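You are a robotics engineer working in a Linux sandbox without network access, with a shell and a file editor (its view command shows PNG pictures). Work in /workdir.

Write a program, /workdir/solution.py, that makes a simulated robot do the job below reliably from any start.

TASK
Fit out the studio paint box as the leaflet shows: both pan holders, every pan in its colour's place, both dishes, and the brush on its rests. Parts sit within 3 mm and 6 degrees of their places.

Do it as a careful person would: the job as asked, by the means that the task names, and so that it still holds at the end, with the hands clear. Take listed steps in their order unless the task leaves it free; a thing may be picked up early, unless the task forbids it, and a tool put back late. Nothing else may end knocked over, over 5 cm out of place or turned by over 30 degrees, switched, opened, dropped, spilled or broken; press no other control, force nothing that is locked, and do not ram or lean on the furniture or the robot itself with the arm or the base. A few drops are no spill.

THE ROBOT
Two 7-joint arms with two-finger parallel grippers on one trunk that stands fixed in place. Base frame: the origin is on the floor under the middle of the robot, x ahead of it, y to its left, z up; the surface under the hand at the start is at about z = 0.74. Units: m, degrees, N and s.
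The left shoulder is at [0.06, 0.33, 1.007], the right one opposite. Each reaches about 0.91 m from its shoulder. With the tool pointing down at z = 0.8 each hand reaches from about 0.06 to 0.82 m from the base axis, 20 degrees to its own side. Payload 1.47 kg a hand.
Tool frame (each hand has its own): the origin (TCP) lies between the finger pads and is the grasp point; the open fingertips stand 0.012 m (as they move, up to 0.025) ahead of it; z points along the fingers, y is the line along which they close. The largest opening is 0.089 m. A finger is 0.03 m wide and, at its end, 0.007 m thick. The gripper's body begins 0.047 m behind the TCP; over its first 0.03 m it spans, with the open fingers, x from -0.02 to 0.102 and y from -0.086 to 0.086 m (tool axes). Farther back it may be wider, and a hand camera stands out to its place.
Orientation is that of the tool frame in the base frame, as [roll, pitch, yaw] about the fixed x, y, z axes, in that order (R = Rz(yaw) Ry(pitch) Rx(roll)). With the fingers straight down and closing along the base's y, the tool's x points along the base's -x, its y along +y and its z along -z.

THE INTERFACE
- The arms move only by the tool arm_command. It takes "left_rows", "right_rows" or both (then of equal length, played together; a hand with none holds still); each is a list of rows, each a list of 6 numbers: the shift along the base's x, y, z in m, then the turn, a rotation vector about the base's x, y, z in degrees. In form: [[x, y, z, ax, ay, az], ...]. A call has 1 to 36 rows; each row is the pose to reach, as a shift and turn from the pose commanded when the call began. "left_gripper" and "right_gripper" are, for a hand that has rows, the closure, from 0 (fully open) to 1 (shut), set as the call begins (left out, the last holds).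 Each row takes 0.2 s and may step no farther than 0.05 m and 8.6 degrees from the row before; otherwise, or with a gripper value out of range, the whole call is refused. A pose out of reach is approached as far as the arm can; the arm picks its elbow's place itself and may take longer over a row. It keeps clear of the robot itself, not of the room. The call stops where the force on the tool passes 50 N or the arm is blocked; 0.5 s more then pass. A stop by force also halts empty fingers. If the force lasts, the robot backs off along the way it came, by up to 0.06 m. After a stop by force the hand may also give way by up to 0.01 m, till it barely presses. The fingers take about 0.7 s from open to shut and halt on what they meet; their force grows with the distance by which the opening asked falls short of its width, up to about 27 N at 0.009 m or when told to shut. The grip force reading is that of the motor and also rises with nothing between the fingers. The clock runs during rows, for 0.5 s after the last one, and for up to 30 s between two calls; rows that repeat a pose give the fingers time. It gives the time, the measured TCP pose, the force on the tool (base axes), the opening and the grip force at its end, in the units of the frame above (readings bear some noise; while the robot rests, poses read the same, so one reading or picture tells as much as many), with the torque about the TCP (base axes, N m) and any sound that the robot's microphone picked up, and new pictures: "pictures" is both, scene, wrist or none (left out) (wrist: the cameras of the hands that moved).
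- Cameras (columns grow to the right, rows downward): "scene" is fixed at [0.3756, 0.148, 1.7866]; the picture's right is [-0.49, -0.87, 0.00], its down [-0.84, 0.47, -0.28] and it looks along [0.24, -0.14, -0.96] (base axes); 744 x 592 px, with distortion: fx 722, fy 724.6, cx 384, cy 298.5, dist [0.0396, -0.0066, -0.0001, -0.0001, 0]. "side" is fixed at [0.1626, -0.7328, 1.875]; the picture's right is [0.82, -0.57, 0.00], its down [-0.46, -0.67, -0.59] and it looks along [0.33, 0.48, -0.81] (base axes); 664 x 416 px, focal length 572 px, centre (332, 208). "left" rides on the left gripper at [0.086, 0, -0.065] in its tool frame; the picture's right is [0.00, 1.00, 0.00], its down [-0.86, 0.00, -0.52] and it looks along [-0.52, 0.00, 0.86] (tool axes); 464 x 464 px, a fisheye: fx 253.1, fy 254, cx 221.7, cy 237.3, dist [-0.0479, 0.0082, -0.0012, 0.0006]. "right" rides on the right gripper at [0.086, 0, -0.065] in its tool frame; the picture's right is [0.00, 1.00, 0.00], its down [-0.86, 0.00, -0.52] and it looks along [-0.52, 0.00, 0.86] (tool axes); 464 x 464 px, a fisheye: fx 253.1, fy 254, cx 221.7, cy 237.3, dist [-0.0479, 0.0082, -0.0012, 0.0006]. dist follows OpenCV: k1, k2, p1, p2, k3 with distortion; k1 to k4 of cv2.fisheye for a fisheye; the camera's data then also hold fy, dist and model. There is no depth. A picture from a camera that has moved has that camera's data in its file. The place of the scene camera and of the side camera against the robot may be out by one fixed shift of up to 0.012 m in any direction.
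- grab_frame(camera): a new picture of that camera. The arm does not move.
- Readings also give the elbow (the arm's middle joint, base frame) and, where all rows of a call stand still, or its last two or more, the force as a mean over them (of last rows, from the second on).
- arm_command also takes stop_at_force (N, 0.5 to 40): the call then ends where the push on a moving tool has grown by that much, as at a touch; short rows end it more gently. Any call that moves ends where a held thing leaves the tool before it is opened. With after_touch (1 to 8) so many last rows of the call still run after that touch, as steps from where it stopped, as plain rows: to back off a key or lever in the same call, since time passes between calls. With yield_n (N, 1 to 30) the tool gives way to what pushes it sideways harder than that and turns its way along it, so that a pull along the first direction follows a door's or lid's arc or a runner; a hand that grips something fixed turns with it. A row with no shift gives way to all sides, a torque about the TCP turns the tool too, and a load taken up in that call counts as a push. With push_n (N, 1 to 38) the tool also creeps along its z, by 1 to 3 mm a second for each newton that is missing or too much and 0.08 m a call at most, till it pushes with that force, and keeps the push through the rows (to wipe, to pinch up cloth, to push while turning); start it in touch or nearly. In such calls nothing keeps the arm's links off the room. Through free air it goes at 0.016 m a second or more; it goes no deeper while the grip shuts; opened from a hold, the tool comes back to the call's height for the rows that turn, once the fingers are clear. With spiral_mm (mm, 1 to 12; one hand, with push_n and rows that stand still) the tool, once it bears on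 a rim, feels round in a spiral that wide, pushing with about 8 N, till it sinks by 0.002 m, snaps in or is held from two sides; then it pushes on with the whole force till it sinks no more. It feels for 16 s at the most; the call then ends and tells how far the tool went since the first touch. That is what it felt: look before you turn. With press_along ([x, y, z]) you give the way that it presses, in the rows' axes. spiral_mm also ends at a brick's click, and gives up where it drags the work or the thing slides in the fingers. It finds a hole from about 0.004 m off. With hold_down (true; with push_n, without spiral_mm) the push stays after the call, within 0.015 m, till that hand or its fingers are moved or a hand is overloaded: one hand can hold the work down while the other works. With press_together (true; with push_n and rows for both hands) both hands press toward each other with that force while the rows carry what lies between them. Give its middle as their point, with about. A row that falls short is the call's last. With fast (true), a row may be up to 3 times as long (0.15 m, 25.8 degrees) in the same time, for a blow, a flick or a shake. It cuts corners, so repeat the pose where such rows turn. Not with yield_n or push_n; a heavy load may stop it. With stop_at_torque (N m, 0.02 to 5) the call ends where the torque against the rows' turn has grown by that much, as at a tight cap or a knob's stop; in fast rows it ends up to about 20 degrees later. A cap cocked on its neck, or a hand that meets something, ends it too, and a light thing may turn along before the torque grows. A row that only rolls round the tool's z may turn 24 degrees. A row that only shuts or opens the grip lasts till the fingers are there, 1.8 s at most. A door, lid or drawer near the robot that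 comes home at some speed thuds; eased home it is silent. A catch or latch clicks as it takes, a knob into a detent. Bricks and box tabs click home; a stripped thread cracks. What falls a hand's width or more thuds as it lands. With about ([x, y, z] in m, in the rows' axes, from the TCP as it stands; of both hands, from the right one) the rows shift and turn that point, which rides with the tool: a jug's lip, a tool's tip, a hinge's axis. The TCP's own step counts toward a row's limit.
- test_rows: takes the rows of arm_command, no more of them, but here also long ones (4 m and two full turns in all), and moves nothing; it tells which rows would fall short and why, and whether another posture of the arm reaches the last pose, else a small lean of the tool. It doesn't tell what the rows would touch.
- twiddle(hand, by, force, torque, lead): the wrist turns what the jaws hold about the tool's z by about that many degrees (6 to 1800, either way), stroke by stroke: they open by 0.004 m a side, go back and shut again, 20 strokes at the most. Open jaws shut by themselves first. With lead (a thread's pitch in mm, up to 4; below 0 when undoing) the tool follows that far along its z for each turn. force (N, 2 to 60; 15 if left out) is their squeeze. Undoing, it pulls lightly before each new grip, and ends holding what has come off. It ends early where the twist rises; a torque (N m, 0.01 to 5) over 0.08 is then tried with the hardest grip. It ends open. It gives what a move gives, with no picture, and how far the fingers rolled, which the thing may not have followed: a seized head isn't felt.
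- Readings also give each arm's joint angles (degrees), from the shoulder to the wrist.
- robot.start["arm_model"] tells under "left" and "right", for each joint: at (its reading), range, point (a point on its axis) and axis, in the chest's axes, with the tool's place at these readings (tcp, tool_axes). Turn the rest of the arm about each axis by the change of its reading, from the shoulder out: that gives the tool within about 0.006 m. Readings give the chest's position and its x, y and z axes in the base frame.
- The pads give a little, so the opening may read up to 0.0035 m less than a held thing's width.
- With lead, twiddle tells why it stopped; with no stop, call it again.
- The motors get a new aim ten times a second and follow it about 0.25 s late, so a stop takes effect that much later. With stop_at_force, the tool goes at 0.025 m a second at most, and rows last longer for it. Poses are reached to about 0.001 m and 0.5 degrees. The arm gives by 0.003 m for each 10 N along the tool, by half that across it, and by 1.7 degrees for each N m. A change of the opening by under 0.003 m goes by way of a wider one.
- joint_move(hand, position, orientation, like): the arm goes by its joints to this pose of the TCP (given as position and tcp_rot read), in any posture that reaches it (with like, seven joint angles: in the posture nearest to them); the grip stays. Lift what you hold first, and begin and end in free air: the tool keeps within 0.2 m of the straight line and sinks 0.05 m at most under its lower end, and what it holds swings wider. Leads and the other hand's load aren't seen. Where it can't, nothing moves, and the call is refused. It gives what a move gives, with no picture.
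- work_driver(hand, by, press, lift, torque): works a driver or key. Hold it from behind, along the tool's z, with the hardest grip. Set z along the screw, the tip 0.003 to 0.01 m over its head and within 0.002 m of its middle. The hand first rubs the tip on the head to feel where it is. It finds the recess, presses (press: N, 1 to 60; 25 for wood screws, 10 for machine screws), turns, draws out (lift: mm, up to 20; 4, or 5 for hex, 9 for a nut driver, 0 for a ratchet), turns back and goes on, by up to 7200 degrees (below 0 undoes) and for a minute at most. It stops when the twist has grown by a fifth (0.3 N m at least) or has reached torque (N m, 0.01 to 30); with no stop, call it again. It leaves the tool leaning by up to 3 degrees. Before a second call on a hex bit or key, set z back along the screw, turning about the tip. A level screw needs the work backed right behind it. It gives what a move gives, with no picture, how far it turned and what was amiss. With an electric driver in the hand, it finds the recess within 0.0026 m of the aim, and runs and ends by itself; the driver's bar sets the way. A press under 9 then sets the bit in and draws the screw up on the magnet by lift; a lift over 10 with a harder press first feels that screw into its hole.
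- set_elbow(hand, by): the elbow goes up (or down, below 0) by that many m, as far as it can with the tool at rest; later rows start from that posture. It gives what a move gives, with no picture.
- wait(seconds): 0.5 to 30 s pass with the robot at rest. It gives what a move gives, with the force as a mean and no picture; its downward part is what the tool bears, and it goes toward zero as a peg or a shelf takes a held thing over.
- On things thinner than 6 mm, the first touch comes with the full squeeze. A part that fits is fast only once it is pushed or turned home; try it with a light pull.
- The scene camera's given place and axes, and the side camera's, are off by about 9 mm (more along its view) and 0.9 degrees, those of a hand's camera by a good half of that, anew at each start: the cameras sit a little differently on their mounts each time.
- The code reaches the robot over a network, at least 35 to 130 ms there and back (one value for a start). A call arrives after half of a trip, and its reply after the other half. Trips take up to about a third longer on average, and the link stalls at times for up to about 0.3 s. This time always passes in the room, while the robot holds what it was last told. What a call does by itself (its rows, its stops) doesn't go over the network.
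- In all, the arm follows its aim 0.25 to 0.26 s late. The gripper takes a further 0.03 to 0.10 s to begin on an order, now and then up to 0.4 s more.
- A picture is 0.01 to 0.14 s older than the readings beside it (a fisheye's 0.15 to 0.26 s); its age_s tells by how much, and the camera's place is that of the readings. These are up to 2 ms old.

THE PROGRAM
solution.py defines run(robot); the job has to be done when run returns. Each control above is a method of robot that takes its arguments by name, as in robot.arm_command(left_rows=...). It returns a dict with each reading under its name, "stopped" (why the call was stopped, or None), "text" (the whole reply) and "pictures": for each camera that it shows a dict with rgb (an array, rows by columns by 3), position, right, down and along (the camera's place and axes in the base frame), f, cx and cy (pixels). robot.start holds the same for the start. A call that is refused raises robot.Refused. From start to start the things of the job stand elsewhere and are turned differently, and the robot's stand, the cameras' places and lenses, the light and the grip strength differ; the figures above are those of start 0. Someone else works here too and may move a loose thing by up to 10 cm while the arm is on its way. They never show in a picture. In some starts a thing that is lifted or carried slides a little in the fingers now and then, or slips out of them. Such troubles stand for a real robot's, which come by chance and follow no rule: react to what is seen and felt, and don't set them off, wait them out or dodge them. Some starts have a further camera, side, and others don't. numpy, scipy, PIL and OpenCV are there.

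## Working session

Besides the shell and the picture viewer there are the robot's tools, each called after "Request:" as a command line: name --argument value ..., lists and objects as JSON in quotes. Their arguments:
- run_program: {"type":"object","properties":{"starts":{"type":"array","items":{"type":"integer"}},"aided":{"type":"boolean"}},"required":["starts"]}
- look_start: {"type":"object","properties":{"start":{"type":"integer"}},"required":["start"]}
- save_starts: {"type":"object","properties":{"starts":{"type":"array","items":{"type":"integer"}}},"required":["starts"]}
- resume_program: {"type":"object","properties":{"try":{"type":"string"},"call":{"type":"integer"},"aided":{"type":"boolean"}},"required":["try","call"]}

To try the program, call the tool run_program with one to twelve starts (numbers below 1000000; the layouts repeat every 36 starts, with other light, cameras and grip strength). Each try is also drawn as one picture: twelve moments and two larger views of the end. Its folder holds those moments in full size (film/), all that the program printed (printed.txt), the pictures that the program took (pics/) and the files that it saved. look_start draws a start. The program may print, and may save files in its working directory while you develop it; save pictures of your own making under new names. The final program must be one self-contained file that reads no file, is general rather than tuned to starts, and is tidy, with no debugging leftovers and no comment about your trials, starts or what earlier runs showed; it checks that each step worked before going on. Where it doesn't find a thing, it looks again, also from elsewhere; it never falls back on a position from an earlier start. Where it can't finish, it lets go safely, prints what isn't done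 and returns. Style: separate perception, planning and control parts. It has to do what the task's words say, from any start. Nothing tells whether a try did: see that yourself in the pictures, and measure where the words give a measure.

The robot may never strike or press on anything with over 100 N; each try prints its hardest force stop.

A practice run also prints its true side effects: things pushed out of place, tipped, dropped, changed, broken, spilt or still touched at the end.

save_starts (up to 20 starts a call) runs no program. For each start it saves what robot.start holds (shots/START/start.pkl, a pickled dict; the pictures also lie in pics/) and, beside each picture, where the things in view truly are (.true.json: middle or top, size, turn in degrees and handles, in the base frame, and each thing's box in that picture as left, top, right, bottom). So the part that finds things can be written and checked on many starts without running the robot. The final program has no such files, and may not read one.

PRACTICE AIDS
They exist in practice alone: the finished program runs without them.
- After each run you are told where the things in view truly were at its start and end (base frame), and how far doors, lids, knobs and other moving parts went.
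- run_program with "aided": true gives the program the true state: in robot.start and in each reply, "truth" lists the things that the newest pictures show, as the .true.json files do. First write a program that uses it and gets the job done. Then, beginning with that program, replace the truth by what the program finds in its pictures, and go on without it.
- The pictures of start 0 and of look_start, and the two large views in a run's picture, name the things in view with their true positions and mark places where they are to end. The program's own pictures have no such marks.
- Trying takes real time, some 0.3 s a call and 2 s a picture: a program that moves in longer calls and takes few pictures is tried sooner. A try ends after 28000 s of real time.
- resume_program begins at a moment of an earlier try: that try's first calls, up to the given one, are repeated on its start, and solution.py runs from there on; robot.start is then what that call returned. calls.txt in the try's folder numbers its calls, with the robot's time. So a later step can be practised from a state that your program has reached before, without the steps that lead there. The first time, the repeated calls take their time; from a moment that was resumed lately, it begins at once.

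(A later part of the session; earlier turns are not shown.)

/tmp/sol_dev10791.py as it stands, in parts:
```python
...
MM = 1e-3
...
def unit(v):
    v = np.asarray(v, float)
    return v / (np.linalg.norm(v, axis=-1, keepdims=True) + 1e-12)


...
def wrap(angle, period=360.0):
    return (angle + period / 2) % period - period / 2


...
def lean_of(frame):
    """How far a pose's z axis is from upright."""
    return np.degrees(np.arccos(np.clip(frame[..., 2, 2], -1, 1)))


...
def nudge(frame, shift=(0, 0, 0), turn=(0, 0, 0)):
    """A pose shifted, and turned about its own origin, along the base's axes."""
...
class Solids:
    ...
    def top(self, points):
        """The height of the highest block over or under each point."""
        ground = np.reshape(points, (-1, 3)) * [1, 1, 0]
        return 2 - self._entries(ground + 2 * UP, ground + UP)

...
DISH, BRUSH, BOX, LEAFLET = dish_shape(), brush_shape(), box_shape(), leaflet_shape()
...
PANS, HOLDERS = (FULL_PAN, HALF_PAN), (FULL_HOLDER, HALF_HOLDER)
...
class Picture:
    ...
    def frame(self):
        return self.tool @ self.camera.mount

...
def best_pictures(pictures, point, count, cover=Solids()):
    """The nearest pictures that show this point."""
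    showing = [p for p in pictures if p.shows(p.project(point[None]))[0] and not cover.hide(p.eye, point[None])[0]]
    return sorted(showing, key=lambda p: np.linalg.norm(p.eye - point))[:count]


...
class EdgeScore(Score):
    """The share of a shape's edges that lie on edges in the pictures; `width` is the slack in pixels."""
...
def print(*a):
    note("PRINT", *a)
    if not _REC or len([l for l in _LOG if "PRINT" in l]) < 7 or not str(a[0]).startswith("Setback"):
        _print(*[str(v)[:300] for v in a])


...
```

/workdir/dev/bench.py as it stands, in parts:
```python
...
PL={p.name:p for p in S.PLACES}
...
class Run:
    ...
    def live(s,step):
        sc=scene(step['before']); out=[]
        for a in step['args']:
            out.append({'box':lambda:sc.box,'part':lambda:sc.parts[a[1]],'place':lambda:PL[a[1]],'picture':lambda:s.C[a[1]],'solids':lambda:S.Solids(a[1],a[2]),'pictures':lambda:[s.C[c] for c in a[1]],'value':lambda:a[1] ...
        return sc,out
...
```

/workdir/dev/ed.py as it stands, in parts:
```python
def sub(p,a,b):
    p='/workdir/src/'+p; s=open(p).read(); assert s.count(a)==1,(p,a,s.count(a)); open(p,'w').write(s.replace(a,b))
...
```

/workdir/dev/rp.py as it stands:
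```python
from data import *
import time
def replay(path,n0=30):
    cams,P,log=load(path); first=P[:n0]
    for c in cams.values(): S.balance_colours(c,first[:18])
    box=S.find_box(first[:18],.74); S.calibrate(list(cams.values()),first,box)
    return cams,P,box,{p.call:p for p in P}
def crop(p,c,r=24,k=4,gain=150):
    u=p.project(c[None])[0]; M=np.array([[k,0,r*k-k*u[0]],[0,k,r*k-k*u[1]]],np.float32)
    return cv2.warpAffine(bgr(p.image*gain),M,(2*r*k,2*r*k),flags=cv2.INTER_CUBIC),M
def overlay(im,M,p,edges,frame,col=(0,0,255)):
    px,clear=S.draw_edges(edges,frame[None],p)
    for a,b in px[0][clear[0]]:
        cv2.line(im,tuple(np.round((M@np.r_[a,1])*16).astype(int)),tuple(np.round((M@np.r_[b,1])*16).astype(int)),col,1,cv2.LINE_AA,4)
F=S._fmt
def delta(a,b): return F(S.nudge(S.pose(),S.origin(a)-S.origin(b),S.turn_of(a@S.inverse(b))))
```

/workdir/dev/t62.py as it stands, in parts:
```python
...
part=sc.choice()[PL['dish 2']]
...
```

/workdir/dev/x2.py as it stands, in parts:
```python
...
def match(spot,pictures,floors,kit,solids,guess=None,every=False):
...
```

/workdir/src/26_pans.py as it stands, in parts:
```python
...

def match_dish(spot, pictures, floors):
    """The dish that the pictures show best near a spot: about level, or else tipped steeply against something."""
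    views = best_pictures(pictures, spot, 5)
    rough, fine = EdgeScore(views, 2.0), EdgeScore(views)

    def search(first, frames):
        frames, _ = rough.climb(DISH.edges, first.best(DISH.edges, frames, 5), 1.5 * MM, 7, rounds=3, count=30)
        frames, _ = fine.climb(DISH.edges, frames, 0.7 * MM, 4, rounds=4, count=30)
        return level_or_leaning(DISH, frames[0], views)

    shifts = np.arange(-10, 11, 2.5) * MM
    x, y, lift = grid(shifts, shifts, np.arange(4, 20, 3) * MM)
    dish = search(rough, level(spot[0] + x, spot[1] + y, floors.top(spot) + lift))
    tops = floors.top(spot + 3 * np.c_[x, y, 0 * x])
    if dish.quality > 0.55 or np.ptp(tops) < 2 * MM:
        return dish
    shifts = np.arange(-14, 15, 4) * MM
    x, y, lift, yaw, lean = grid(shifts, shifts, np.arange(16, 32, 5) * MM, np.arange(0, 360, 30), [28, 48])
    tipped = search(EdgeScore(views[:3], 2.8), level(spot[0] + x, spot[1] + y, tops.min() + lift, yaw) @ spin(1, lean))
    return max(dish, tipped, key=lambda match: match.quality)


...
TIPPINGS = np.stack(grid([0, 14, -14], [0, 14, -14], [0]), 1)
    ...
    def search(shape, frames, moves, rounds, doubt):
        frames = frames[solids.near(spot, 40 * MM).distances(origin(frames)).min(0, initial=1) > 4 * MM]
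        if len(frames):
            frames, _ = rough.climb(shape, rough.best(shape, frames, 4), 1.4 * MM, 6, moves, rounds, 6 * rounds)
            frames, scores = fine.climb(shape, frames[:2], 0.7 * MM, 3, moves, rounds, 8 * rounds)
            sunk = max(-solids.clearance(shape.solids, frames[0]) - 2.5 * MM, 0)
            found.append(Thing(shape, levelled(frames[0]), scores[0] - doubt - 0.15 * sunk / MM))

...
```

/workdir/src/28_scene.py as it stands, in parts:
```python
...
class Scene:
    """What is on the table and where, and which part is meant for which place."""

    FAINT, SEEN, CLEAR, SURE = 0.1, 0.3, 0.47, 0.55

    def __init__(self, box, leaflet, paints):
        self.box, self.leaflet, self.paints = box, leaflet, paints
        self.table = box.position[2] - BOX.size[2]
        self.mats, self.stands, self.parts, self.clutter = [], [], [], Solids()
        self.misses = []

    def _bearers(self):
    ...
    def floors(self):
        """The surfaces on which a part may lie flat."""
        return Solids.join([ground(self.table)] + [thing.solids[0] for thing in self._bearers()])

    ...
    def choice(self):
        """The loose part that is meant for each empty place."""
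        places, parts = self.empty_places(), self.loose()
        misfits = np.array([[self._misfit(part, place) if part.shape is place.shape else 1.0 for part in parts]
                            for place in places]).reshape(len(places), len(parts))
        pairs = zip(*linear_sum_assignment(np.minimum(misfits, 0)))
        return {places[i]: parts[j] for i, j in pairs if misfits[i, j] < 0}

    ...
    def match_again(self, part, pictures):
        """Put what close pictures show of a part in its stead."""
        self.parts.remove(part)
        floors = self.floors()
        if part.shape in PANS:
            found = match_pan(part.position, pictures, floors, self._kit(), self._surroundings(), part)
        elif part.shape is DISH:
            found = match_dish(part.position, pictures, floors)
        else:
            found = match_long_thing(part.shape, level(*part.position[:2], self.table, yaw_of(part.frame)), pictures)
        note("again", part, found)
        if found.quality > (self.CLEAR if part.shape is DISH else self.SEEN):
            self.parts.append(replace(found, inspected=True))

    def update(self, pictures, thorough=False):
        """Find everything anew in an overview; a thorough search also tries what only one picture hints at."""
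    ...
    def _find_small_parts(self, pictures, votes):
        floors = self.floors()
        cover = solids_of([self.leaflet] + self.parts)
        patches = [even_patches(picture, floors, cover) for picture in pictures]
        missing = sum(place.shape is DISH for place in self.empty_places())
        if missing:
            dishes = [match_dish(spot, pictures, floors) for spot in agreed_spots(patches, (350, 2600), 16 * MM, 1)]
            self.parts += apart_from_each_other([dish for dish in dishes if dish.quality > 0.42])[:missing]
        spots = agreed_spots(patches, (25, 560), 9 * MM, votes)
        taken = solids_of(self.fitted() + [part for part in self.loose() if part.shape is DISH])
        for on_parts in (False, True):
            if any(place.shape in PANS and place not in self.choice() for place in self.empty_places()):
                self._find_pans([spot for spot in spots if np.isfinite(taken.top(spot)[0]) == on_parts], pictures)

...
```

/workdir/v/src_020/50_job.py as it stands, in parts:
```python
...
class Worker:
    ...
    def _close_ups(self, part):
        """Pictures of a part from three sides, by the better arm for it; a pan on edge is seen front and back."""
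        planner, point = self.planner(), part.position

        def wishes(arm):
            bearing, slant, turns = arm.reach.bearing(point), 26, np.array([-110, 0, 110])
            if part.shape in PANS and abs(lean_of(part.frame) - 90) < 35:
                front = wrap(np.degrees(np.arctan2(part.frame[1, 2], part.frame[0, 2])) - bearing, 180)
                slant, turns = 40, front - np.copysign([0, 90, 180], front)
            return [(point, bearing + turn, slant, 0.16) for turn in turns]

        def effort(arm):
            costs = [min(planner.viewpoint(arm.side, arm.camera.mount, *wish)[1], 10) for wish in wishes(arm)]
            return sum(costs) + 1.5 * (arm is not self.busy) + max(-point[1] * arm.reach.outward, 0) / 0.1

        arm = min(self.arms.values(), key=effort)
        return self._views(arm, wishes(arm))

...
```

```bash
cd /workdir; cat dev/t62.py; cat dev/bench.py; cat dev/t46.py; pgrep -af python | cut -c1-150; tail -3 /tmp/s1.txt; tail -3 /tmp/s2.txt
```

```text
from bench import *
from t46 import job_of
R=Run('020_start19'); job=job_of(19)
st=[s for s in R.steps if s['kind']=='update' and s['call']==518][0]
sc,a=R.live(st); sc.update(*a); job.worker.scene=sc; print(F(sc))
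part=sc.choice()[PL['dish 2']]
sc.match_again(part,[R.C[c] for c in R.C if 665<c<680][:6]); print(S._LOG[-1]); part=sc.choice()[PL['dish 2']]
m=job._plan(part,PL['dish 2']); print(F(m) if m else None)
# pans near the robot
for x,y in ((.215,0),(.229,.02),(.22,.2),(.22,.33),(.22,-.45),(.25,.33),(.28,-.3),(.3,.62)):
    for yaw in (0,50):
        p=S.Thing(S.FULL_PAN,S.level(x,y,sc.table+.005,yaw)); m=job.worker.planner().aside(p,0); pl=job.worker.planner()
        print(x,y,F(m)[:150] if m else None,[min(round(float(pl.viewpoint(s,job.worker.arms[s].camera.mount,p.position,job.worker.arms[s].reach.bearing(p.position)+t,26,.16)[1]),1) for s in S.SIDES) for t in (-110,0,110)])
"""Recorded perception steps (snap.pkl) as live objects of the current source."""
from rp import *
cv2.setNumThreads(1)
SH={s.name:s for s in (S.FULL_PAN,S.HALF_PAN,S.FULL_HOLDER,S.HALF_HOLDER,S.DISH,S.BRUSH,S.BOX,S.LEAFLET,S.MAT,S.STRIP,S.CRADLE)}
PL={p.name:p for p in S.PLACES}
def thing(t): return S.Thing(SH[t[0]],t[1].copy(),t[2],t[3],PL.get(t[4]),t[5])
def scene(st):
    s=S.Scene(thing(st['box']),thing(st['leaflet']),{SH[k]:v for k,v in st['paints'].items()}); s.table=st['table']
    s.mats,s.stands,s.parts=([thing(t) for t in st[k]] for k in ('mats','stands','parts')); s.clutter=S.Solids(*st['clutter']); return s
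class Run:
    def __init__(s,name):
        s.name=name; s.start=int(name.split('start')[1]); d=pickle.load(open(f'/workdir/runs/{name}/snap.pkl','rb')); s.steps=d['steps']
        s.cams,P,s.log=load(f'/workdir/runs/{name}'); s.log=[(a,b,{k:v for k,v in c.items() if k!='pictures'}) for a,b,c in s.log]; s.C={p.call:p for p in P}
        for k,(m,b) in d['cams'].items(): s.cams[k].mount,s.cams[k].balance=m,b
    def live(s,step):
        sc=scene(step['before']); out=[]
        for a in step['args']:
            out.append({'box':lambda:sc.box,'part':lambda:sc.parts[a[1]],'place':lambda:PL[a[1]],'picture':lambda:s.C[a[1]],'solids':lambda:S.Solids(a[1],a[2]),'pictures':lambda:[s.C[c] for c in a[1]],'value':lambda:a[1]}[a[0]]())
        return sc,out
def runs(*pats):
    for pat in pats or ['0*']:
        for d in sorted(glob.glob(f'/workdir/runs/{pat}/snap.pkl')): yield Run(d.split('/')[-2])
def pan_edges(shape):
    l,w=shape.size[:2]/S.MM
    return S.Edges.join(shape.edges,S.Edges.outline(S.rectangle(l-2.6,w-2.6),5,sign=-1))
def gap(shape,a,b):
    """largest corner distance (mm) between two poses of a block"""
    A,B=(S.transform(f,S.CORNERS*shape.size/2) for f in (a,b))
    return np.linalg.norm(A[:,None]-B,axis=2).min(1).max()/S.MM
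from bench import *
def job_of(i):
    class R:
        start=pickle.load(open(f'/workdir/shots/{i}/start.pkl','rb'))
    return S.Job(R)
if __name__=='__main__':
  d=pickle.load(open('/workdir/runs/015_start0/snap.pkl','rb')); st=[s for s in d['steps'] if s['kind']=='update'][-1]
  job=job_of(0); sc=job.worker.scene=scene(st['after']); print(F(sc.box),[F(m) for m in sc.mats])
  for shape,pl in ((S.FULL_PAN,PL['full pan 3']),(S.HALF_PAN,PL['half pan 3'])):
    for x,y,yaw in ((.36,.0,0),(.36,.05,60),(.33,.3,120),(.42,-.3,30)):
      for lie in (S.LIES[5],S.LIES[1],S.LIES[2]):
        turn=S.pose(turn=lie); part=S.Thing(shape,S.level(x,y,sc.floors().top(np.array([x,y,0]))[0]+S.depth_below(shape,turn),yaw)@turn)
        t=time.process_time(); m=job._plan(part,pl); print(F(m) if m else 'NONE '+F(part),'goal lean %.0f'%S.lean_of(m.goal) if m else '','%.1fs'%(time.process_time()-t))
Setback: the fingers do not hold the brush as they should.
Setback: the left hand stopped short (stopped in row 3 (left hand): the held thing left the tool; the commanded pose is now the measured one).
020_start8 126 615 616
Setback: dropped on purpose.
Setback: dropped on purpose.
020_start9 120 676 677
```

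```bash
cd /workdir; cat dev/rp.py | head -60; cat dev/t61.py; sed -n 1,242p src/12_shapes.py | grep -n -i -B2 -A14 "DISH" | head -120
```

```text
from data import *
import time
def replay(path,n0=30):
    cams,P,log=load(path); first=P[:n0]
    for c in cams.values(): S.balance_colours(c,first[:18])
    box=S.find_box(first[:18],.74); S.calibrate(list(cams.values()),first,box)
    return cams,P,box,{p.call:p for p in P}
def crop(p,c,r=24,k=4,gain=150):
    u=p.project(c[None])[0]; M=np.array([[k,0,r*k-k*u[0]],[0,k,r*k-k*u[1]]],np.float32)
    return cv2.warpAffine(bgr(p.image*gain),M,(2*r*k,2*r*k),flags=cv2.INTER_CUBIC),M
def overlay(im,M,p,edges,frame,col=(0,0,255)):
    px,clear=S.draw_edges(edges,frame[None],p)
    for a,b in px[0][clear[0]]:
        cv2.line(im,tuple(np.round((M@np.r_[a,1])*16).astype(int)),tuple(np.round((M@np.r_[b,1])*16).astype(int)),col,1,cv2.LINE_AA,4)
F=S._fmt
def delta(a,b): return F(S.nudge(S.pose(),S.origin(a)-S.origin(b),S.turn_of(a@S.inverse(b))))
from bench import *
for R in runs(*sys.argv[1:]):
  for st in R.steps:
    if st['kind']!='update': continue
    sc,a=R.live(st); P=a[0]; sc=scene(st['after']); sc.parts=[p for p in sc.parts if p.seat or p.shape not in S.PANS+(S.DISH,)]
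    fl=sc.floors(); cover=S.solids_of([sc.leaflet]+sc.parts); t=time.process_time()
    pat=[S.even_patches(p,fl,cover) for p in P]
    D=S.apart_from_each_other([S.match_dish(s,P,fl) for s in S.agreed_spots(pat,(350,2600),16*S.MM,1)])
    print(R.name,st['call'],'%.0fs'%(time.process_time()-t),[F(d)[6:-1] for d in D[:4]],flush=True)
113-
114-
115:def dish_shape():
116-    edges = Edges.join(Edges.outline(circle(27), 9.5, sign=1), Edges.outline(circle(23.5), 10.5, sign=1, hole=True))
117-    bands = Solids.join([Solids.spanning((-27, 27, -7.3, 7.3, 2, 11), (-22, 22, -6, 6, -11, 2)).at(spin(2, angle))
118-                         for angle in range(0, 180, 30)])
119:    return Shape("dish", (54, 54, 22), edges, bands, period=1.0)
120-
121-
122-def brush_shape():
123-    """Its outline, and the rims of the handle's end and of the ferrule where they show against something else."""
124-    lengths, radii = np.array([-47.5, -15, 27, 35, 39.5, 50.5]), np.array([4.4, 4.9, 4.9, 3.2, 3.5, 0.4])
125-    sides = Edges.outline(np.r_[np.c_[lengths, -radii], np.c_[lengths, radii][::-1]], 0, sign=1)
126-    rims = [Edges(np.array([[[x, y, z], [x, -y, z]]]) * MM, unit([[normal, normal]]), np.ones(1)) for x, y, z, normal
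127-            in ((-48.5, 2.5, 3.6, (1, 0, 0.4)), (-48.5, 2.5, -3.6, (-1, 0, 0)), (35, -2, 2.8, (0, 0, 1)))]
128-    edges = Edges.join(Edges(sides.ends[:-1], sides.faces[:-1], sides.signs[:-1]), *rims)
129-    edges = replace(edges, channels=np.array([[1], [0], [-1]], np.float32), turned=True).split(10 * MM)
130-    return Shape("brush", (96, 10, 10), edges, Solids.spanning((-49, 51, -5, 5, -5, 5)), period=360.0)
131-
132-
133-def rest_solids(y=0.0, z=0.0):
--
165-FULL_PAN, HALF_PAN = pan_shape("full pan", 19, 30), pan_shape("half pan", 16, 19)
166-FULL_HOLDER, HALF_HOLDER = holder_shape("full pan holder", FULL_PAN, 7), holder_shape("half pan holder", HALF_PAN, 8)
167:DISH, BRUSH, BOX, LEAFLET = dish_shape(), brush_shape(), box_shape(), leaflet_shape()
168-MAT = Shape("mat", (230, 230, 9), Edges.block(np.array([230, 230, 9])).split(20 * MM),
169-            Solids.spanning((-115, 115, -115, 115, -4.5, 4.5)))
170-STRIP = Shape("strip", (8, 86, 10), Edges.block(np.array([8, 86, 10])).split(20 * MM),
171-              Solids.spanning((-4, 4, -43, 43, -5, 5)))
172-CRADLE = Shape("cradle", (50, 17, 12), Edges.join(*[Edges.outline(rectangle(6, 17, x), 10) for x in (-22, 22)]),
173-               rest_solids())
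174-PANS, HOLDERS = (FULL_PAN, HALF_PAN), (FULL_HOLDER, HALF_HOLDER)
175-LIES = ((0, 0, 0), (0, 90, 0), (90, 0, 0), (0, -90, 0), (-90, 0, 0), (0, 180, 0))
176-
177-
178-@dataclass
179-class Row:
180-    """A holder, the pans that it takes, and where its slot lies across the box (mm)."""
181-    holder: Shape
--
206-        places += [slot] + [Place(f"{row.pan.name} {n + 1}", row.pan, pose(np.array([x, row.y, 5]) * MM), step, n, slot)
207-                            for n, x in enumerate(pocket_places(row.count))]
208:    places += [Place(f"dish {n}", DISH, pose(np.array([x, -50, 7]) * MM), 5) for n, x in ((1, -83), (2, 83))]
209-    places.append(Place("brush", BRUSH, pose(np.array([0.6, -50, 11]) * MM), 5))
210-    return sorted(places, key=lambda place: place.step)
211-
212-
213-PLACES = kit_places()
214-
215-
216-@dataclass(eq=False)
217-class Thing:
218-    """A shape at a pose. A part that sits where it belongs has that `seat`; a pan has the `tint` that was seen."""
219-    shape: Shape
220-    frame: np.ndarray
221-    quality: float = 1.0
222-    tint: np.ndarray = None
```

```bash
cd /workdir; cat src/22_fit.py; cat src/20_camera.py | sed -n 40,89p
```

```text
# ----------------------------------------------------------------------------------------------
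# Perception: matching a shape's edges to pictures
# ----------------------------------------------------------------------------------------------

FREE, LEVEL, SLIDING = [0, 1, 2, 3, 4, 5], [0, 1, 2, 5], [0, 1, 5]


def best_pictures(pictures, point, count, cover=Solids()):
    """The nearest pictures that show this point."""
    showing = [p for p in pictures if p.shows(p.project(point[None]))[0] and not cover.hide(p.eye, point[None])[0]]
    return sorted(showing, key=lambda p: np.linalg.norm(p.eye - point))[:count]


def draw_edges(edges, frames, picture):
    """For each pose and edge piece: its ends in the picture, and whether it shows as a clear edge."""
    to_camera = (inverse(picture.frame) @ edges.facing(frames, picture.eye)).astype(np.float32)
    local = transform(to_camera, edges.ends.reshape(-1, 3).astype(np.float32))
    pixels = picture.camera.pixels(local).reshape(len(frames), -1, 2, 2)
    eye = -(origin(to_camera)[:, None] @ to_camera[:, :3, :3])[:, 0]
    heights = eye @ edges.faces.reshape(-1, 3).T - dot(edges.faces, edges.ends[:, :1]).ravel()
    facing = heights.reshape(len(frames), -1, 2) / np.linalg.norm(eye, axis=1)[:, None, None]
    left, right = facing[..., 0], facing[..., 1]
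    clear = np.where(edges.signs != 0, left > 0.2, np.maximum(left, right) > 0.15)
    return pixels, clear & picture.shows((pixels[:, :, 0] + pixels[:, :, 1]) / 2)


def across(pixels):
    """The lengths of pieces in a picture, and the unit vectors to their left."""
    span = pixels[..., 1, :] - pixels[..., 0, :]
    length = np.hypot(span[..., 0], span[..., 1]) + 1e-6
    return length, span[..., ::-1] * np.array([1, -1], np.float32) / length[..., None]


def contrast(difference, signs):
    """The size of a colour difference, counting only channels that have the expected sign."""
    difference = np.where(signs[..., None] * difference < 0, 0, difference)
    return np.sqrt(np.einsum("...i,...i", difference, difference) / difference.shape[-1])


class Score:
    """Rates poses of a model by how well pictures show it."""

    def best(self, model, frames, count):
        return frames[np.argsort(-self(model, frames))[:count]]

    def climb(self, model, frames, shift, turn, moves=FREE, rounds=6, count=40):
        """Improve each of these poses by random trials that grow finer; gives them and their scores, best first."""
        random = np.random.default_rng(0)
        spread = np.isin(np.arange(6), moves) * np.repeat([shift, turn], 3)
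        rows = np.arange(len(frames))
        for done in range(rounds):
            steps = random.normal(size=(len(frames), count, 6)) * spread * 0.3 ** (done / (rounds - 1))
            steps[:, 0] = 0
            trials = nudge(frames[:, None], steps[..., :3], steps[..., 3:])
            scores = self(model, trials)
            best = np.take_along_axis(steps, np.argsort(-scores, 1)[:, :4, None], 1).mean(1)
            trials[:, 0] = nudge(frames, best[:, :3], best[:, 3:])
            scores[:, 0] = self(model, trials[:, 0])
            frames, values = trials[rows, scores.argmax(1)], scores.max(1)
        order = np.argsort(-values)
        return frames[order], values[order]


class EdgeScore(Score):
    """The share of a shape's edges that lie on edges in the pictures; `width` is the slack in pixels."""

    FIRM = 0.12

    def __init__(self, pictures, width=1.35):
        self.pictures, self.width = pictures, width
        self.images = [np.log(cv2.GaussianBlur(p.image, (0, 0), width * 0.55) + 0.1) for p in pictures]

    def __call__(self, edges, frames):
        flat = frames.reshape(-1, 4, 4)
        found, sought = np.zeros(len(flat)), np.full(len(flat), 10.0)
        for picture, image in zip(self.pictures, self.images):
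            pixels, clear = draw_edges(edges, flat, picture)
            pose_index, piece = np.nonzero(clear)
            pixels = pixels[clear]
            length, left = across(pixels)
            difference = 0
            for share in (0.2, 0.5, 0.8):
                spot = pixels[:, 0] * share + pixels[:, 1] * (1 - share)
                difference += sample(image, spot + self.width * left) - sample(image, spot - self.width * left)
            strength = contrast(difference @ edges.channels / 3, edges.signs[piece].astype(np.float32)) ** 1.5
            found += np.bincount(pose_index, length * strength / (strength + self.FIRM ** 1.5), len(flat))
            sought += np.bincount(pose_index, length, len(flat))
        return (found / sought).reshape(frames.shape[:-2])


def edge_field(image):
    """How far each pixel stands out from those around as an edge: by doubled direction (two channels), and in all."""
    light = np.log(cv2.GaussianBlur(image, (0, 0), 0.5) + 0.1)
    x, y = cv2.Scharr(light, -1, 1, 0) / 32, cv2.Scharr(light, -1, 0, 1) / 32
    tensor = np.stack([dot(x, x) - dot(y, y), 2 * dot(x, y), dot(x, x) + dot(y, y)], -1) / 3
    energy = tensor[..., 2]
    faint = np.float32([0.015, 0.015, 0.04])
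    return tensor / ((cv2.GaussianBlur(energy, (0, 0), 3) + energy / 2)[..., None] + faint ** 2)


class PanScore(Score):
    """How well sharp edges run along the borders of the faces of a pan near this point, with none inside them.

    The weakest side of the face that shows best counts most, so that a piece of something longer rates low.
    Of a pan that is `sunk` in a pocket only the top face counts.
    """

    WINDOW = np.stack(np.meshgrid(np.arange(113), np.arange(113)), -1)
    SHARES = np.float32([[0.17], [0.39], [0.61], [0.83]])

    def __init__(self, pictures, point, slack=0.3 * MM, sunk=False):
        self.views, self.faces = [], np.array([[not sunk], [not sunk], [True]])
        for picture in pictures:
            corner = np.round(picture.project(point[None])[0] - len(self.WINDOW) // 2).astype(np.float32)
            image = sample(picture.image, corner + self.WINDOW)
            blur = max(slack * picture.camera.focal[0] / np.linalg.norm(picture.eye - point), 0.3)
            edges = cv2.GaussianBlur(edge_field(image), (0, 0), blur) * float(np.hypot(1, blur / 1.3))
            self.views.append((picture, corner, image, edges))

    def _sides(self, shape, frames, picture, corner, image, edges):
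        """For each pose, each of the three faces toward the eye and each of its sides: a rating and its weight."""
        eye = ((picture.eye.astype(np.float32) - origin(frames))[:, None] @ frames[:, :3, :3])[:, 0]
        mirror = np.where(np.eye(3, dtype=bool)[[0, 1, 2, 2]], np.sign(eye)[:, None], 1)[:, :, None]
        points = transform(frames, (pan_outlines(shape) * mirror).reshape(-1, 16, 3))
        starts = picture.project(points).reshape(-1, 4, 4, 2)
        spans = np.roll(starts, -1, 2) - starts
        shown, starts = picture.shows((starts + spans / 2)[:, :3]), starts - corner
        x, y = spans[..., 0], spans[..., 1]
        squares = x * x + y * y + 1e-6
        widths = np.abs(x[:, :3, :1] * y[:, :3, 1:2] - y[:, :3, :1] * x[:, :3, 1:2])
        widths *= (np.abs(eye) > shape.size / 2)[..., None] / np.sqrt(squares[:, :3].max(2, keepdims=True))

        found = sample(edges, starts[..., None, :] + spans[..., None, :] * self.SHARES).mean(3)
        rating = ((y * y - x * x) * found[..., 0] - 2 * x * y * found[..., 1]) / squares
        rating[:, 2] = rating[:, 2:].max(1) + 0.15 * rating[:, 2:].min(1)
        middles = starts[:, :3].mean(2, keepdims=True)
        inside = sample(edges, np.concatenate([middles, 0.7 * middles + 0.3 * starts[:, :3]], 2))[..., 2:].mean(2)
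        rating = rating[:, :3] - inside * np.clip((widths - 4) / 9, 0, 1.5)
        white = np.clip(1.8 - 5 * saturation(sample(image, middles[:, :2])), 0, 1)
        rating[:, :2] = np.minimum(rating[:, :2], rating[:, :2] * white)
        return rating, np.clip((widths - 2) / 12, 0, 1) * shown * self.faces

    def __call__(self, shape, frames):
        flat = frames.reshape(-1, 4, 4).astype(np.float32)
        total, weight = np.zeros((2, len(flat), 3, 4))
        for view in self.views:
            rating, share = self._sides(shape, flat, *view)
            total, weight = total + share * rating, weight + share
        mean = total.sum((1, 2)) / (weight.sum((1, 2)) + 0.3)
        weakest = (total / (weight + 0.07)).min(2)[np.arange(len(flat)), weight.sum(2).argmax(1)]
        return (mean + weakest).reshape(frames.shape[:-2]) / 2


def saturation(colours):
    """How far colours are from the white of the pans."""
    return np.ptp(colours / np.float32([1, 1, 1.08]), axis=-1) / (colours.mean(-1) + 0.02)


def match_edges(edges, frame, picture, reach, cover):
    """Look across each edge piece for the edge in the picture: points, targets, directions, weights."""
    pixels, clear = (a[0] for a in draw_edges(edges, frame[None], picture))
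    placed = edges.at(edges.facing(frame, picture.eye))
    points = placed.ends.mean(1)
    slant = dot(placed.faces, unit(picture.eye - points)[:, None]).min(1)
    clear &= ((edges.signs != 0) | (slant < 0) | (slant > 0.2)) & ~cover.hide(picture.eye, points)
    points, pixels, signs = points[clear], pixels[clear], edges.signs[clear]
    length, left = across(pixels)
    middle = picture.project(points)
    offsets = np.arange(-reach - 1, reach + 1.01, 0.25)
    spots = (middle[:, None, None] + left[:, None, None] * offsets[:, None, None]
             + (pixels[:, 1] - pixels[:, 0])[:, None, None] * np.linspace(-0.35, 0.35, 7)[:, None])
    profile = sample(picture.image, spots).mean(2)
    slope = contrast((profile[:, 6:] - profile[:, :-6]) @ edges.channels, signs[:, None])
    offsets = offsets[3:-3]
    peaks = (slope[:, 1:-1] >= slope[:, :-2]) & (slope[:, 1:-1] > slope[:, 2:])
    index = np.argmax(peaks * slope[:, 1:-1] * np.exp(-0.5 * (offsets[1:-1] / reach) ** 2), 1) + 1
    rows = np.arange(len(index))
    before, top, after = slope[rows, index - 1], slope[rows, index], slope[rows, index + 1]
    offset = offsets[index] + 0.125 * np.clip((before - after) / (before - 2 * top + after - 1e-9), -1, 1)
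    relative = top / (profile.mean((1, 2)) + 0.1)
    weights = peaks[rows, index - 1] * np.minimum(length / 10, 1.5) * relative ** 2 / (relative ** 2 + 0.1 ** 2)
    return points, middle + left * offset[:, None], left, weights


def fit(edges, frame, pictures, moves, reaches=(3, 2, 1.5), cover=Solids(), cameras=()):
    """Move a shape's edges until they meet those in the pictures; the mounts of `cameras` are fitted too.

    Gives the pose, and the share of the edges that were then found in place.
    """
    edges = edges.split(max(np.ptp(edges.ends, axis=(0, 1)).max() / 12, 6 * MM))
    scales = np.repeat([MM, 1.0], 3)
    quality = 0.0
    for reach in reaches:
        matches = [match_edges(edges, frame, p, reach, cover) for p in pictures]
        weights = np.concatenate([np.zeros(0)] + [m[3] for m in matches])
        if weights.sum() < 2:
            return frame, 0.0
        mounts = [camera.mount for camera in cameras]

        def apply(change):
            step = np.zeros(6)
            step[moves] = change[:len(moves)]
            for camera, mount, part in zip(cameras, mounts, change[len(moves):].reshape(-1, 6) * scales):
                camera.mount = mount @ pose(part[:3], part[3:])
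            return nudge(frame, step[:3] * MM, step[3:])

        def misses(change):
            motion = apply(change) @ inverse(frame)
            return np.concatenate([dot(p.project(transform(motion, points)) - targets, left)
                                   for p, (points, targets, left, _) in zip(pictures, matches)])

        count = len(moves) + 6 * len(cameras)
        start = misses(np.zeros(count))
        slopes = np.stack([(misses(0.1 * row) - start) / 0.1 for row in np.eye(count)], 1)
        change = np.zeros(count)
        for tolerance in reach * np.array([1, 0.5, 0.3, 0.25, 0.25]):
            trust = weights / (1 + ((start + slopes @ change) / tolerance) ** 2)
            change = -np.linalg.solve(slopes.T * trust @ slopes + 0.02 * np.eye(count), slopes.T * trust @ start)
        found = (weights > 0.1) & (np.abs(start + slopes @ change) < 0.8)
        frame, quality = apply(change), found.mean()
    return frame, quality


    def mask(self, opening):
        """1 where the picture shows the room, 0 at its rim and where the hand is in the way."""
        key = round(opening / MM)
        if key not in self._masks:
            rows, columns = self.shape
            rays = self.rays(np.stack(np.meshgrid(np.arange(0, columns, 2), np.arange(0, rows, 2)), -1) + 0.5)
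            hand = Solids.join([finger_solids(opening).grown(0.8 * MM), HAND_BODY])
            hidden = hand.hide(origin(self.mount), transform(self.mount, rays.reshape(-1, 3)))
            free = ~hidden.reshape(rays.shape[:2]) & (rays[..., 2] > np.cos(np.radians(self.FIELD)))
            free = cv2.resize(free.astype(np.uint8), (columns, rows), interpolation=cv2.INTER_NEAREST)
            free = cv2.erode(free, np.ones((5, 5), np.uint8), borderValue=0)
            self._masks[key] = free.astype(np.float32)
        return self._masks[key]


def sample(image, pixels):
    """The image's values at these places, 0 outside it."""
    flat = np.ascontiguousarray(pixels, np.float32).reshape(-1, 2)
    padded = np.zeros((len(flat) // 1024 + 1, 1024, 2), np.float32)
    padded.reshape(-1, 2)[:len(flat)] = flat
    values = cv2.remap(image, padded, None, cv2.INTER_LINEAR)
    return values.reshape((-1,) + image.shape[2:])[:len(flat)].reshape(pixels.shape[:-1] + image.shape[2:])


class Picture:
    """One picture of a hand camera, with the tool pose at which it was taken."""

    def __init__(self, camera, rgb, tool, opening):
        self.camera, self.rgb, self.tool, self.opening = camera, rgb, tool, opening

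    @property
    def frame(self):
        return self.tool @ self.camera.mount

    @property
    def eye(self):
        return origin(self.frame)

    @property
    def image(self):
        return self.rgb * self.camera.balance

    def project(self, points):
        frame = self.frame.astype(points.dtype)
        return self.camera.pixels((points - origin(frame)) @ frame[:3, :3])

    def shows(self, pixels):
        return sample(self.camera.mask(self.opening), pixels) > 0.99
```

```bash
cd /workdir/dev; cat > t63.py <<'E'
from bench import *
R=Run('020_start19')
ups=[s for s in R.steps if s['kind']=='update']
print([s['call'] for s in ups])
st=[s for s in ups if s['call']==518][0]
sc,a=R.live(st); sc.update(*a); part=sc.choice()[PL['dish 2']]; print(F(part))
P=[R.C[c] for c in R.C if c>495]
V=S.best_pictures(P,part.position,200)
seen=[];U=[]
for p in V:
    if all(np.linalg.norm(p.eye-e)>.01 for e in seen): seen.append(p.eye);U.append(p)
ims=[]
for p in U[:18]:
    im,M=crop(p,part.position,40,3); 
    s=S.EdgeScore([p])(S.DISH.edges,part.frame[None])[0]
    im2=im.copy(); overlay(im,M,p,S.DISH.edges,part.frame)
    c=S.unit(p.eye-part.position)@part.frame[:3,2]
    cv2.putText(im,'%d q%.2f c%.2f d%.2f'%(p.call,s,c,np.linalg.norm(p.eye-part.position)),(2,14),0,.45,(0,255,255),1); ims.append(im)
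cv2.imwrite('../v/m.png',np.vstack([np.hstack(ims[i:i+6]) for i in range(0,len(ims)-5,6)]))
E
python t63.py 2>&1 | tail -5 | cut -c1-300
```

```text
[35, 89, 285, 346, 433, 487, 518, 568, 615, 665]
<dish 486.8,-21.1,761.6 y-81 l47 q0.56>
```

View /workdir/v/m.png

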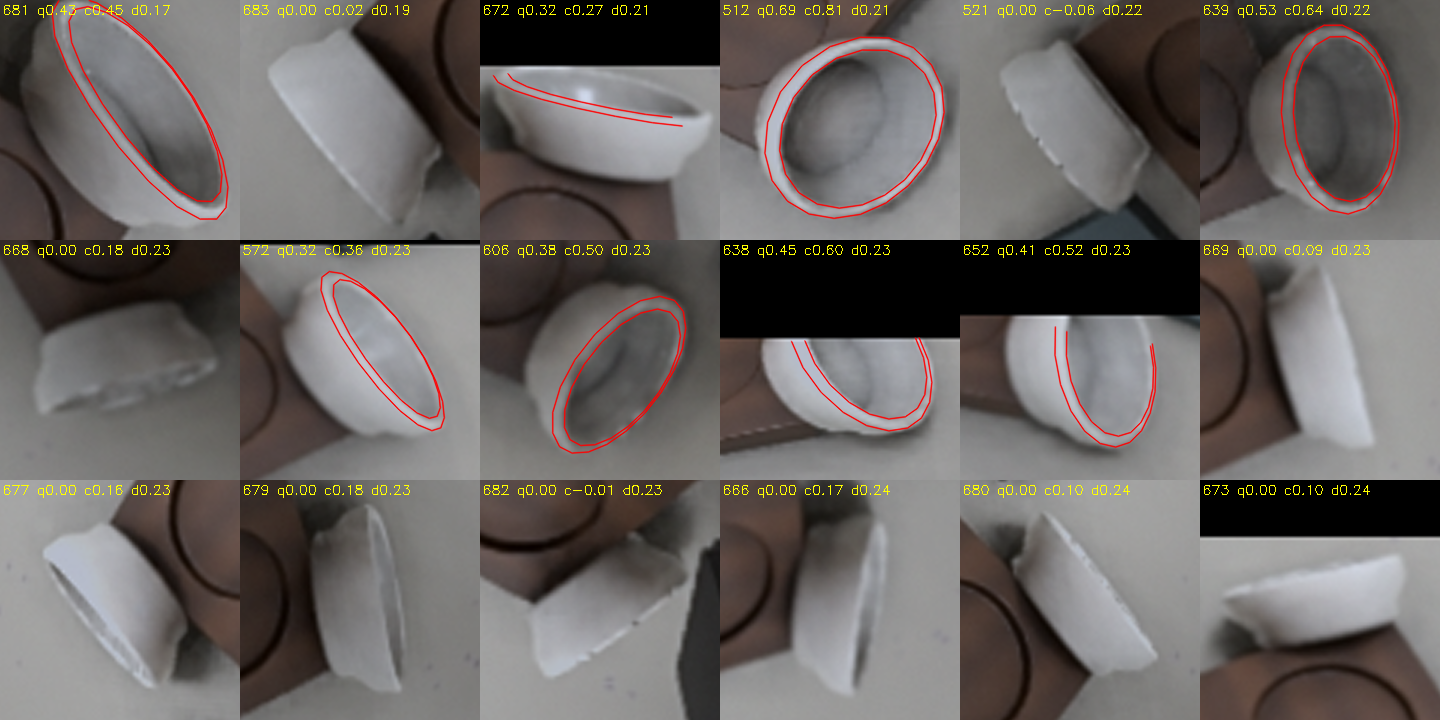

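```bash
cd /workdir/dev; cat ed.py; python - <<'E'
from ed import *
sub('50_job.py','''        """Pictures of a part from three sides, by the better arm for it; a pan on edge is seen front and back."""
        planner, point = self.planner(), part.position

        def wishes(arm):
            bearing, slant, turns = arm.reach.bearing(point), 26, np.array([-110, 0, 110])
            if part.shape in PANS and abs(lean_of(part.frame) - 90) < 35:
                front = wrap(np.degrees(np.arctan2(part.frame[1, 2], part.frame[0, 2])) - bearing, 180)
                slant, turns = 40, front - np.copysign([0, 90, 180], front)
            return [(point, bearing + turn, slant, 0.16) for turn in turns]
''','''        """Pictures of a part from three sides, by the better arm for it.

        A pan on edge is seen from front and back, and a tipped dish from the side to which it opens.
        """
        planner, point, lean = self.planner(), part.position, lean_of(part.frame)
        facing = np.degrees(np.arctan2(part.frame[1, 2], part.frame[0, 2]))

        def wishes(arm):
            bearing, slant, turns = arm.reach.bearing(point), 26, np.array([-110, 0, 110])
            if part.shape in PANS and abs(lean - 90) < 35:
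                front = wrap(facing - bearing, 180)
                slant, turns = 40, front - np.copysign([0, 90, 180], front)
            elif part.shape is DISH and lean > 20:
                turns = facing - bearing + np.array([-55, 0, 55])
            return [(point, bearing + turn, slant, 0.16) for turn in turns]
''')
sub('26_pans.py','''def match_dish(spot, pictures, floors):
    """The dish that the pictures show best near a spot: about level, or else tipped steeply against something."""''','''def match_dish(spot, pictures, floors, guess=None):
    """The dish that the pictures show best near a spot: about level, or else tipped steeply against something."""''')
sub('26_pans.py','''    tops = floors.top(spot + 3 * np.c_[x, y, 0 * x])
    if dish.quality > 0.55 or np.ptp(tops) < 2 * MM:
        return dish
''','''    if guess and not guess.upright:
        dish = max(dish, search(rough, nudge(guess.frame, turn=TIPPINGS / 2)), key=lambda match: match.quality)
    tops = floors.top(spot + 3 * np.c_[x, y, 0 * x])
    if dish.quality > 0.55 or np.ptp(tops) < 2 * MM:
        return dish
''')
sub('28_scene.py','match_dish(part.position, pictures, floors)','match_dish(part.position, pictures, floors, part)')
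sub('28_scene.py','''        if found.quality > (self.CLEAR if part.shape is DISH else self.SEEN):''','''        if found.quality > (self.DISH_SEEN if part.shape is DISH else self.SEEN):''')
sub('28_scene.py','if dish.quality > 0.42]','if dish.quality > self.DISH_SEEN]')
sub('28_scene.py','FAINT, SEEN, CLEAR, SURE = 0.1, 0.3, 0.47, 0.55','FAINT, SEEN, DISH_SEEN, CLEAR, SURE = 0.1, 0.3, 0.42, 0.47, 0.55')
E
cd ..; sh dev/build.sh; cd dev; sed -i 's/\[R.C\[c\] for c in R.C if 665<c<680\]\[:6\]/[R.C[c] for c in (512,639,606)]/' t62.py; python t62.py 2>&1 | tail -20 | cut -c1-260
```

```text
def sub(p,a,b):
    p='/workdir/src/'+p; s=open(p).read(); assert s.count(a)==1,(p,a,s.count(a)); open(p,'w').write(s.replace(a,b))
def between(p,a,b,new):
    p='/workdir/src/'+p; s=open(p).read(); assert s.count(a)==1,(p,a,s.count(a)); i=s.index(a); j=s.index(b,i+1) if b else len(s); open(p,'w').write(s[:i]+new+s[j:])
   - <leaflet 779.2,94.7,738.4 y-91 l0 q0.98>
   missing [] clutter 74
0 again <dish 486.8,-21.1,761.6 y-81 l47 q0.56> <dish 486.8,-21.1,761.3 y-89 l47 q0.56>
right <dish 486.8,-21.1,761.3 y-89 l47 q0.56> -> aside[370.0 0.0 750.6|-0.0 -0.0 -90.8] w54/68 lean27 cost1.14 tip[-0.  0. -1.]
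0.215 0 right <full pan 215.0,0.0,743.4 y0 l0 q1.00> -> aside[370.0 0.0 744.6|0.0 0.0 0.0] w30/44 lean0 cost0.20 tip[-6. -0.  0.] [0.0, 0.3, 0.0]
0.215 0 left <full pan 215.0,0.0,743.4 y50 l0 q1.00> -> aside[370.0 0.0 744.6|0.0 0.0 0.0] w19/33 lean0 cost0.22 tip[-3.  -0.   1.5] [0.0, 0.3, 0.0]
0.229 0.02 left <full pan 229.0,20.0,743.4 y0 l0 q1.00> -> aside[370.0 0.0 744.6|0.0 0.0 0.0] w19/33 lean0 cost0.10 tip[ 0.  -0.   1.5] [0.0, 0.1, 0.0]
0.229 0.02 left <full pan 229.0,20.0,743.4 y50 l0 q1.00> -> aside[370.0 0.0 744.6|0.0 0.0 0.0] w19/33 lean0 cost0.10 tip[ 0.  -0.   1.5] [0.0, 0.1, 0.0]
0.22 0.2 right <full pan 220.0,200.0,743.4 y0 l0 q1.00> -> aside[370.0 0.0 744.6|0.0 0.0 180.0] w30/44 lean0 cost0.78 tip[3. 0. 0.] [0.5, 0.2, 0.0]
0.22 0.2 right <full pan 220.0,200.0,743.4 y50 l0 q1.00> -> aside[370.0 0.0 744.6|0.0 0.0 0.0] w19/33 lean0 cost0.78 tip[ 3.  -0.   1.5] [0.5, 0.2, 0.0]
0.22 0.33 left <full pan 220.0,330.0,743.4 y0 l0 q1.00> -> aside[370.0 0.0 746.9|-0.0 -15.0 0.0] w30/44 lean30 cost1.54 tip[ 9.  -0.  -1.5] [2.4, 1.7, 2.3]
0.22 0.33 left <full pan 220.0,330.0,743.4 y50 l0 q1.00> -> aside[370.0 0.0 748.3|-15.0 0.0 0.0] w19/33 lean36 cost1.90 tip[ 9. -0.  0.] [2.4, 1.7, 2.3]
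0.22 -0.45 right <full pan 220.0,-450.0,743.4 y0 l0 q1.00> -> aside[370.0 0.0 746.9|-0.0 -15.0 0.0] w30/44 lean24 cost1.11 tip[ 6. -0.  0.] [7.5, 1.5, 7.5]
0.22 -0.45 right <full pan 220.0,-450.0,743.4 y50 l0 q1.00> -> aside[370.0 0.0 748.3|-0.0 -23.5 178.5] w19/33 lean24 cost0.96 tip[ 6. -0.  0.] [7.5, 1.5, 7.5]
0.25 0.33 left <full pan 250.0,330.0,743.4 y0 l0 q1.00> -> aside[370.0 0.0 746.9|-0.0 -15.0 0.0] w30/44 lean24 cost1.02 tip[ 6. -0.  0.] [2.4, 1.3, 2.2]
0.25 0.33 left <full pan 250.0,330.0,743.4 y50 l0 q1.00> -> aside[370.0 0.0 748.3|-15.0 0.0 0.0] w19/33 lean30 cost1.33 tip[ 9.  -0.  -1.5] [2.4, 1.3, 2.2]
0.28 -0.3 right <full pan 280.0,-300.0,743.4 y0 l0 q1.00> -> aside[370.0 0.0 746.9|-0.0 -15.0 0.0] w30/44 lean18 cost0.64 tip[ 3. -0.  0.] [1.2, 0.5, 1.6]
0.28 -0.3 right <full pan 280.0,-300.0,743.4 y50 l0 q1.00> -> aside[370.0 0.0 746.9|-0.0 -15.0 0.0] w30/44 lean24 cost0.90 tip[ 6. -0.  0.] [1.2, 0.5, 1.6]
0.3 0.62 left <full pan 300.0,620.0,743.4 y0 l0 q1.00> -> aside[370.0 0.0 744.6|-0.0 -0.0 -180.0] w19/33 lean0 cost0.09 tip[ 0.  -0.   1.5] [0.0, 0.0, 0.0]
0.3 0.62 left <full pan 300.0,620.0,743.4 y50 l0 q1.00> -> aside[370.0 0.0 744.6|0.0 0.0 0.0] w19/33 lean0 cost0.09 tip[ 0.  -0.   1.5] [0.0, 0.0, 0.0]
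```

```bash
cd /workdir; cat dev/lg.sh; sh dev/lg.sh 020_start19 395 520 'track|insert|held|tint|paint|proud|scrub|confirm .* True|^ +[-+*]|box ' | cut -c1-200 | head -60
```

```text
#!/bin/sh
# lg.sh RUN from to : log lines between call numbers, without scenes/pecks
awk -v a=$2 -v b=$3 '/^[0-9]/ && $1>=a && $1<=b' /workdir/runs/$1/log.txt | grep -v "^[0-9]* \(${4:-insert\|paint\|tint\|scene}\)" | cut -c1-170
433 box box [0.5 -0.4 0.0|0.0 0.0 -0.1] 0.70
433 confirm full pan holder True 5 [0.3 0.4 0.0|0.0 0.0 -0.1] 0.88
433 confirm half pan holder True 5 [-0.4 -0.2 0.0|0.0 0.0 0.1] 0.68
433 tint full pan 1 [0.03 0.17 0.29 0.3  0.44 0.57 0.33]
433 confirm full pan 1 True 5 [0.4 -0.2 0.0|0.0 0.0 -0.1] 0.86
433 tint full pan 2 [0.15 0.03 0.14 0.24 0.42 0.58 0.43]
433 confirm full pan 2 True 5 [0.1 -0.3 0.0|0.0 0.0 0.8] 0.82
433 tint full pan 3 [0.29 0.13 0.02 0.21 0.39 0.57 0.51]
433 confirm full pan 3 True 5 [0.0 -0.3 0.0|0.0 0.0 0.6] 0.90
433 tint full pan 4 [0.32 0.27 0.25 0.04 0.18 0.34 0.37]
433 confirm full pan 4 True 5 [-0.1 0.2 0.0|0.0 0.0 0.3] 0.74
433 tint full pan 5 [0.46 0.43 0.41 0.21 0.02 0.17 0.36]
433 confirm full pan 5 True 5 [-0.4 0.2 0.0|0.0 0.0 0.1] 0.95
433 tint full pan 6 [0.55 0.56 0.55 0.34 0.15 0.04 0.36]
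433 confirm full pan 6 True 5 [-0.0 -0.2 0.0|0.0 0.0 0.3] 0.96
433 tint full pan 7 [0.34 0.43 0.5  0.36 0.32 0.36 0.04]
433 confirm full pan 7 True 5 [-0.0 0.4 0.0|0.0 0.0 0.1] 0.93
433 tint half pan 4 [0.17 0.15 0.23 0.02 0.36 0.37 0.26 0.28]
433 confirm half pan 4 True 5 [-0.0 -0.4 0.0|0.0 0.0 1.0] 0.79
433 tint half pan 5 [0.31 0.45 0.39 0.36 0.03 0.12 0.22 0.24]
433 confirm half pan 5 True 5 [0.1 -0.4 0.0|0.0 0.0 0.8] 0.83
433 tint half pan 6 [0.24 0.4  0.33 0.34 0.12 0.01 0.14 0.21]
433 confirm half pan 6 True 5 [-0.2 -0.4 0.0|0.0 0.0 0.9] 0.60
433 tint half pan 7 [0.13 0.27 0.19 0.24 0.19 0.14 0.01 0.11]
433 confirm half pan 7 True 5 [-0.3 -0.5 0.0|0.0 0.0 -0.0] 0.67
433 tint half pan 8 [0.18 0.27 0.17 0.25 0.21 0.19 0.08 0.02]
433 confirm half pan 8 True 5 [-0.3 -0.1 0.0|0.0 0.0 0.2] 0.97
433 tint half pan 3 [0.19 0.12 0.04 0.23 0.4  0.37 0.22 0.21]
433 confirm half pan 3 True 5 [0.3 0.2 0.0|0.0 0.0 0.4] 0.89
433 paint 0.71 1.00
433 paint 0.80 1.00
433 paint 0.81 1.01
433 paint 0.70 0.98
433 paint 0.72 0.98
433 paint 0.46 0.96
433 paint 0.67 0.99
433 paint 0.66 1.04
433 paint 0.43 0.87
433 paint 0.70 0.99
433 paint 0.71 0.99
433 paint 0.74 1.01
433 paint 0.47 0.94
433 paint 0.24 1.01
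433 paint 0.07 1.16
433 paint 0.72 1.00
433 paint 0.72 0.99
433 paint 0.32 1.01
433 paint 0.44 1.02
433 paint 0.42 0.98
433 paint 0.24 1.02
433 paint 0.33 1.01
433 paint 0.22 0.96
433 paint 0.51 1.03
433 paint 0.72 1.00
433 paint 0.74 1.00
433 paint 0.10 0.98
433 paint 0.71 0.91
433 paint 0.37 1.00
433 paint 0.12 1.03
433 paint 0.08 1.00
```

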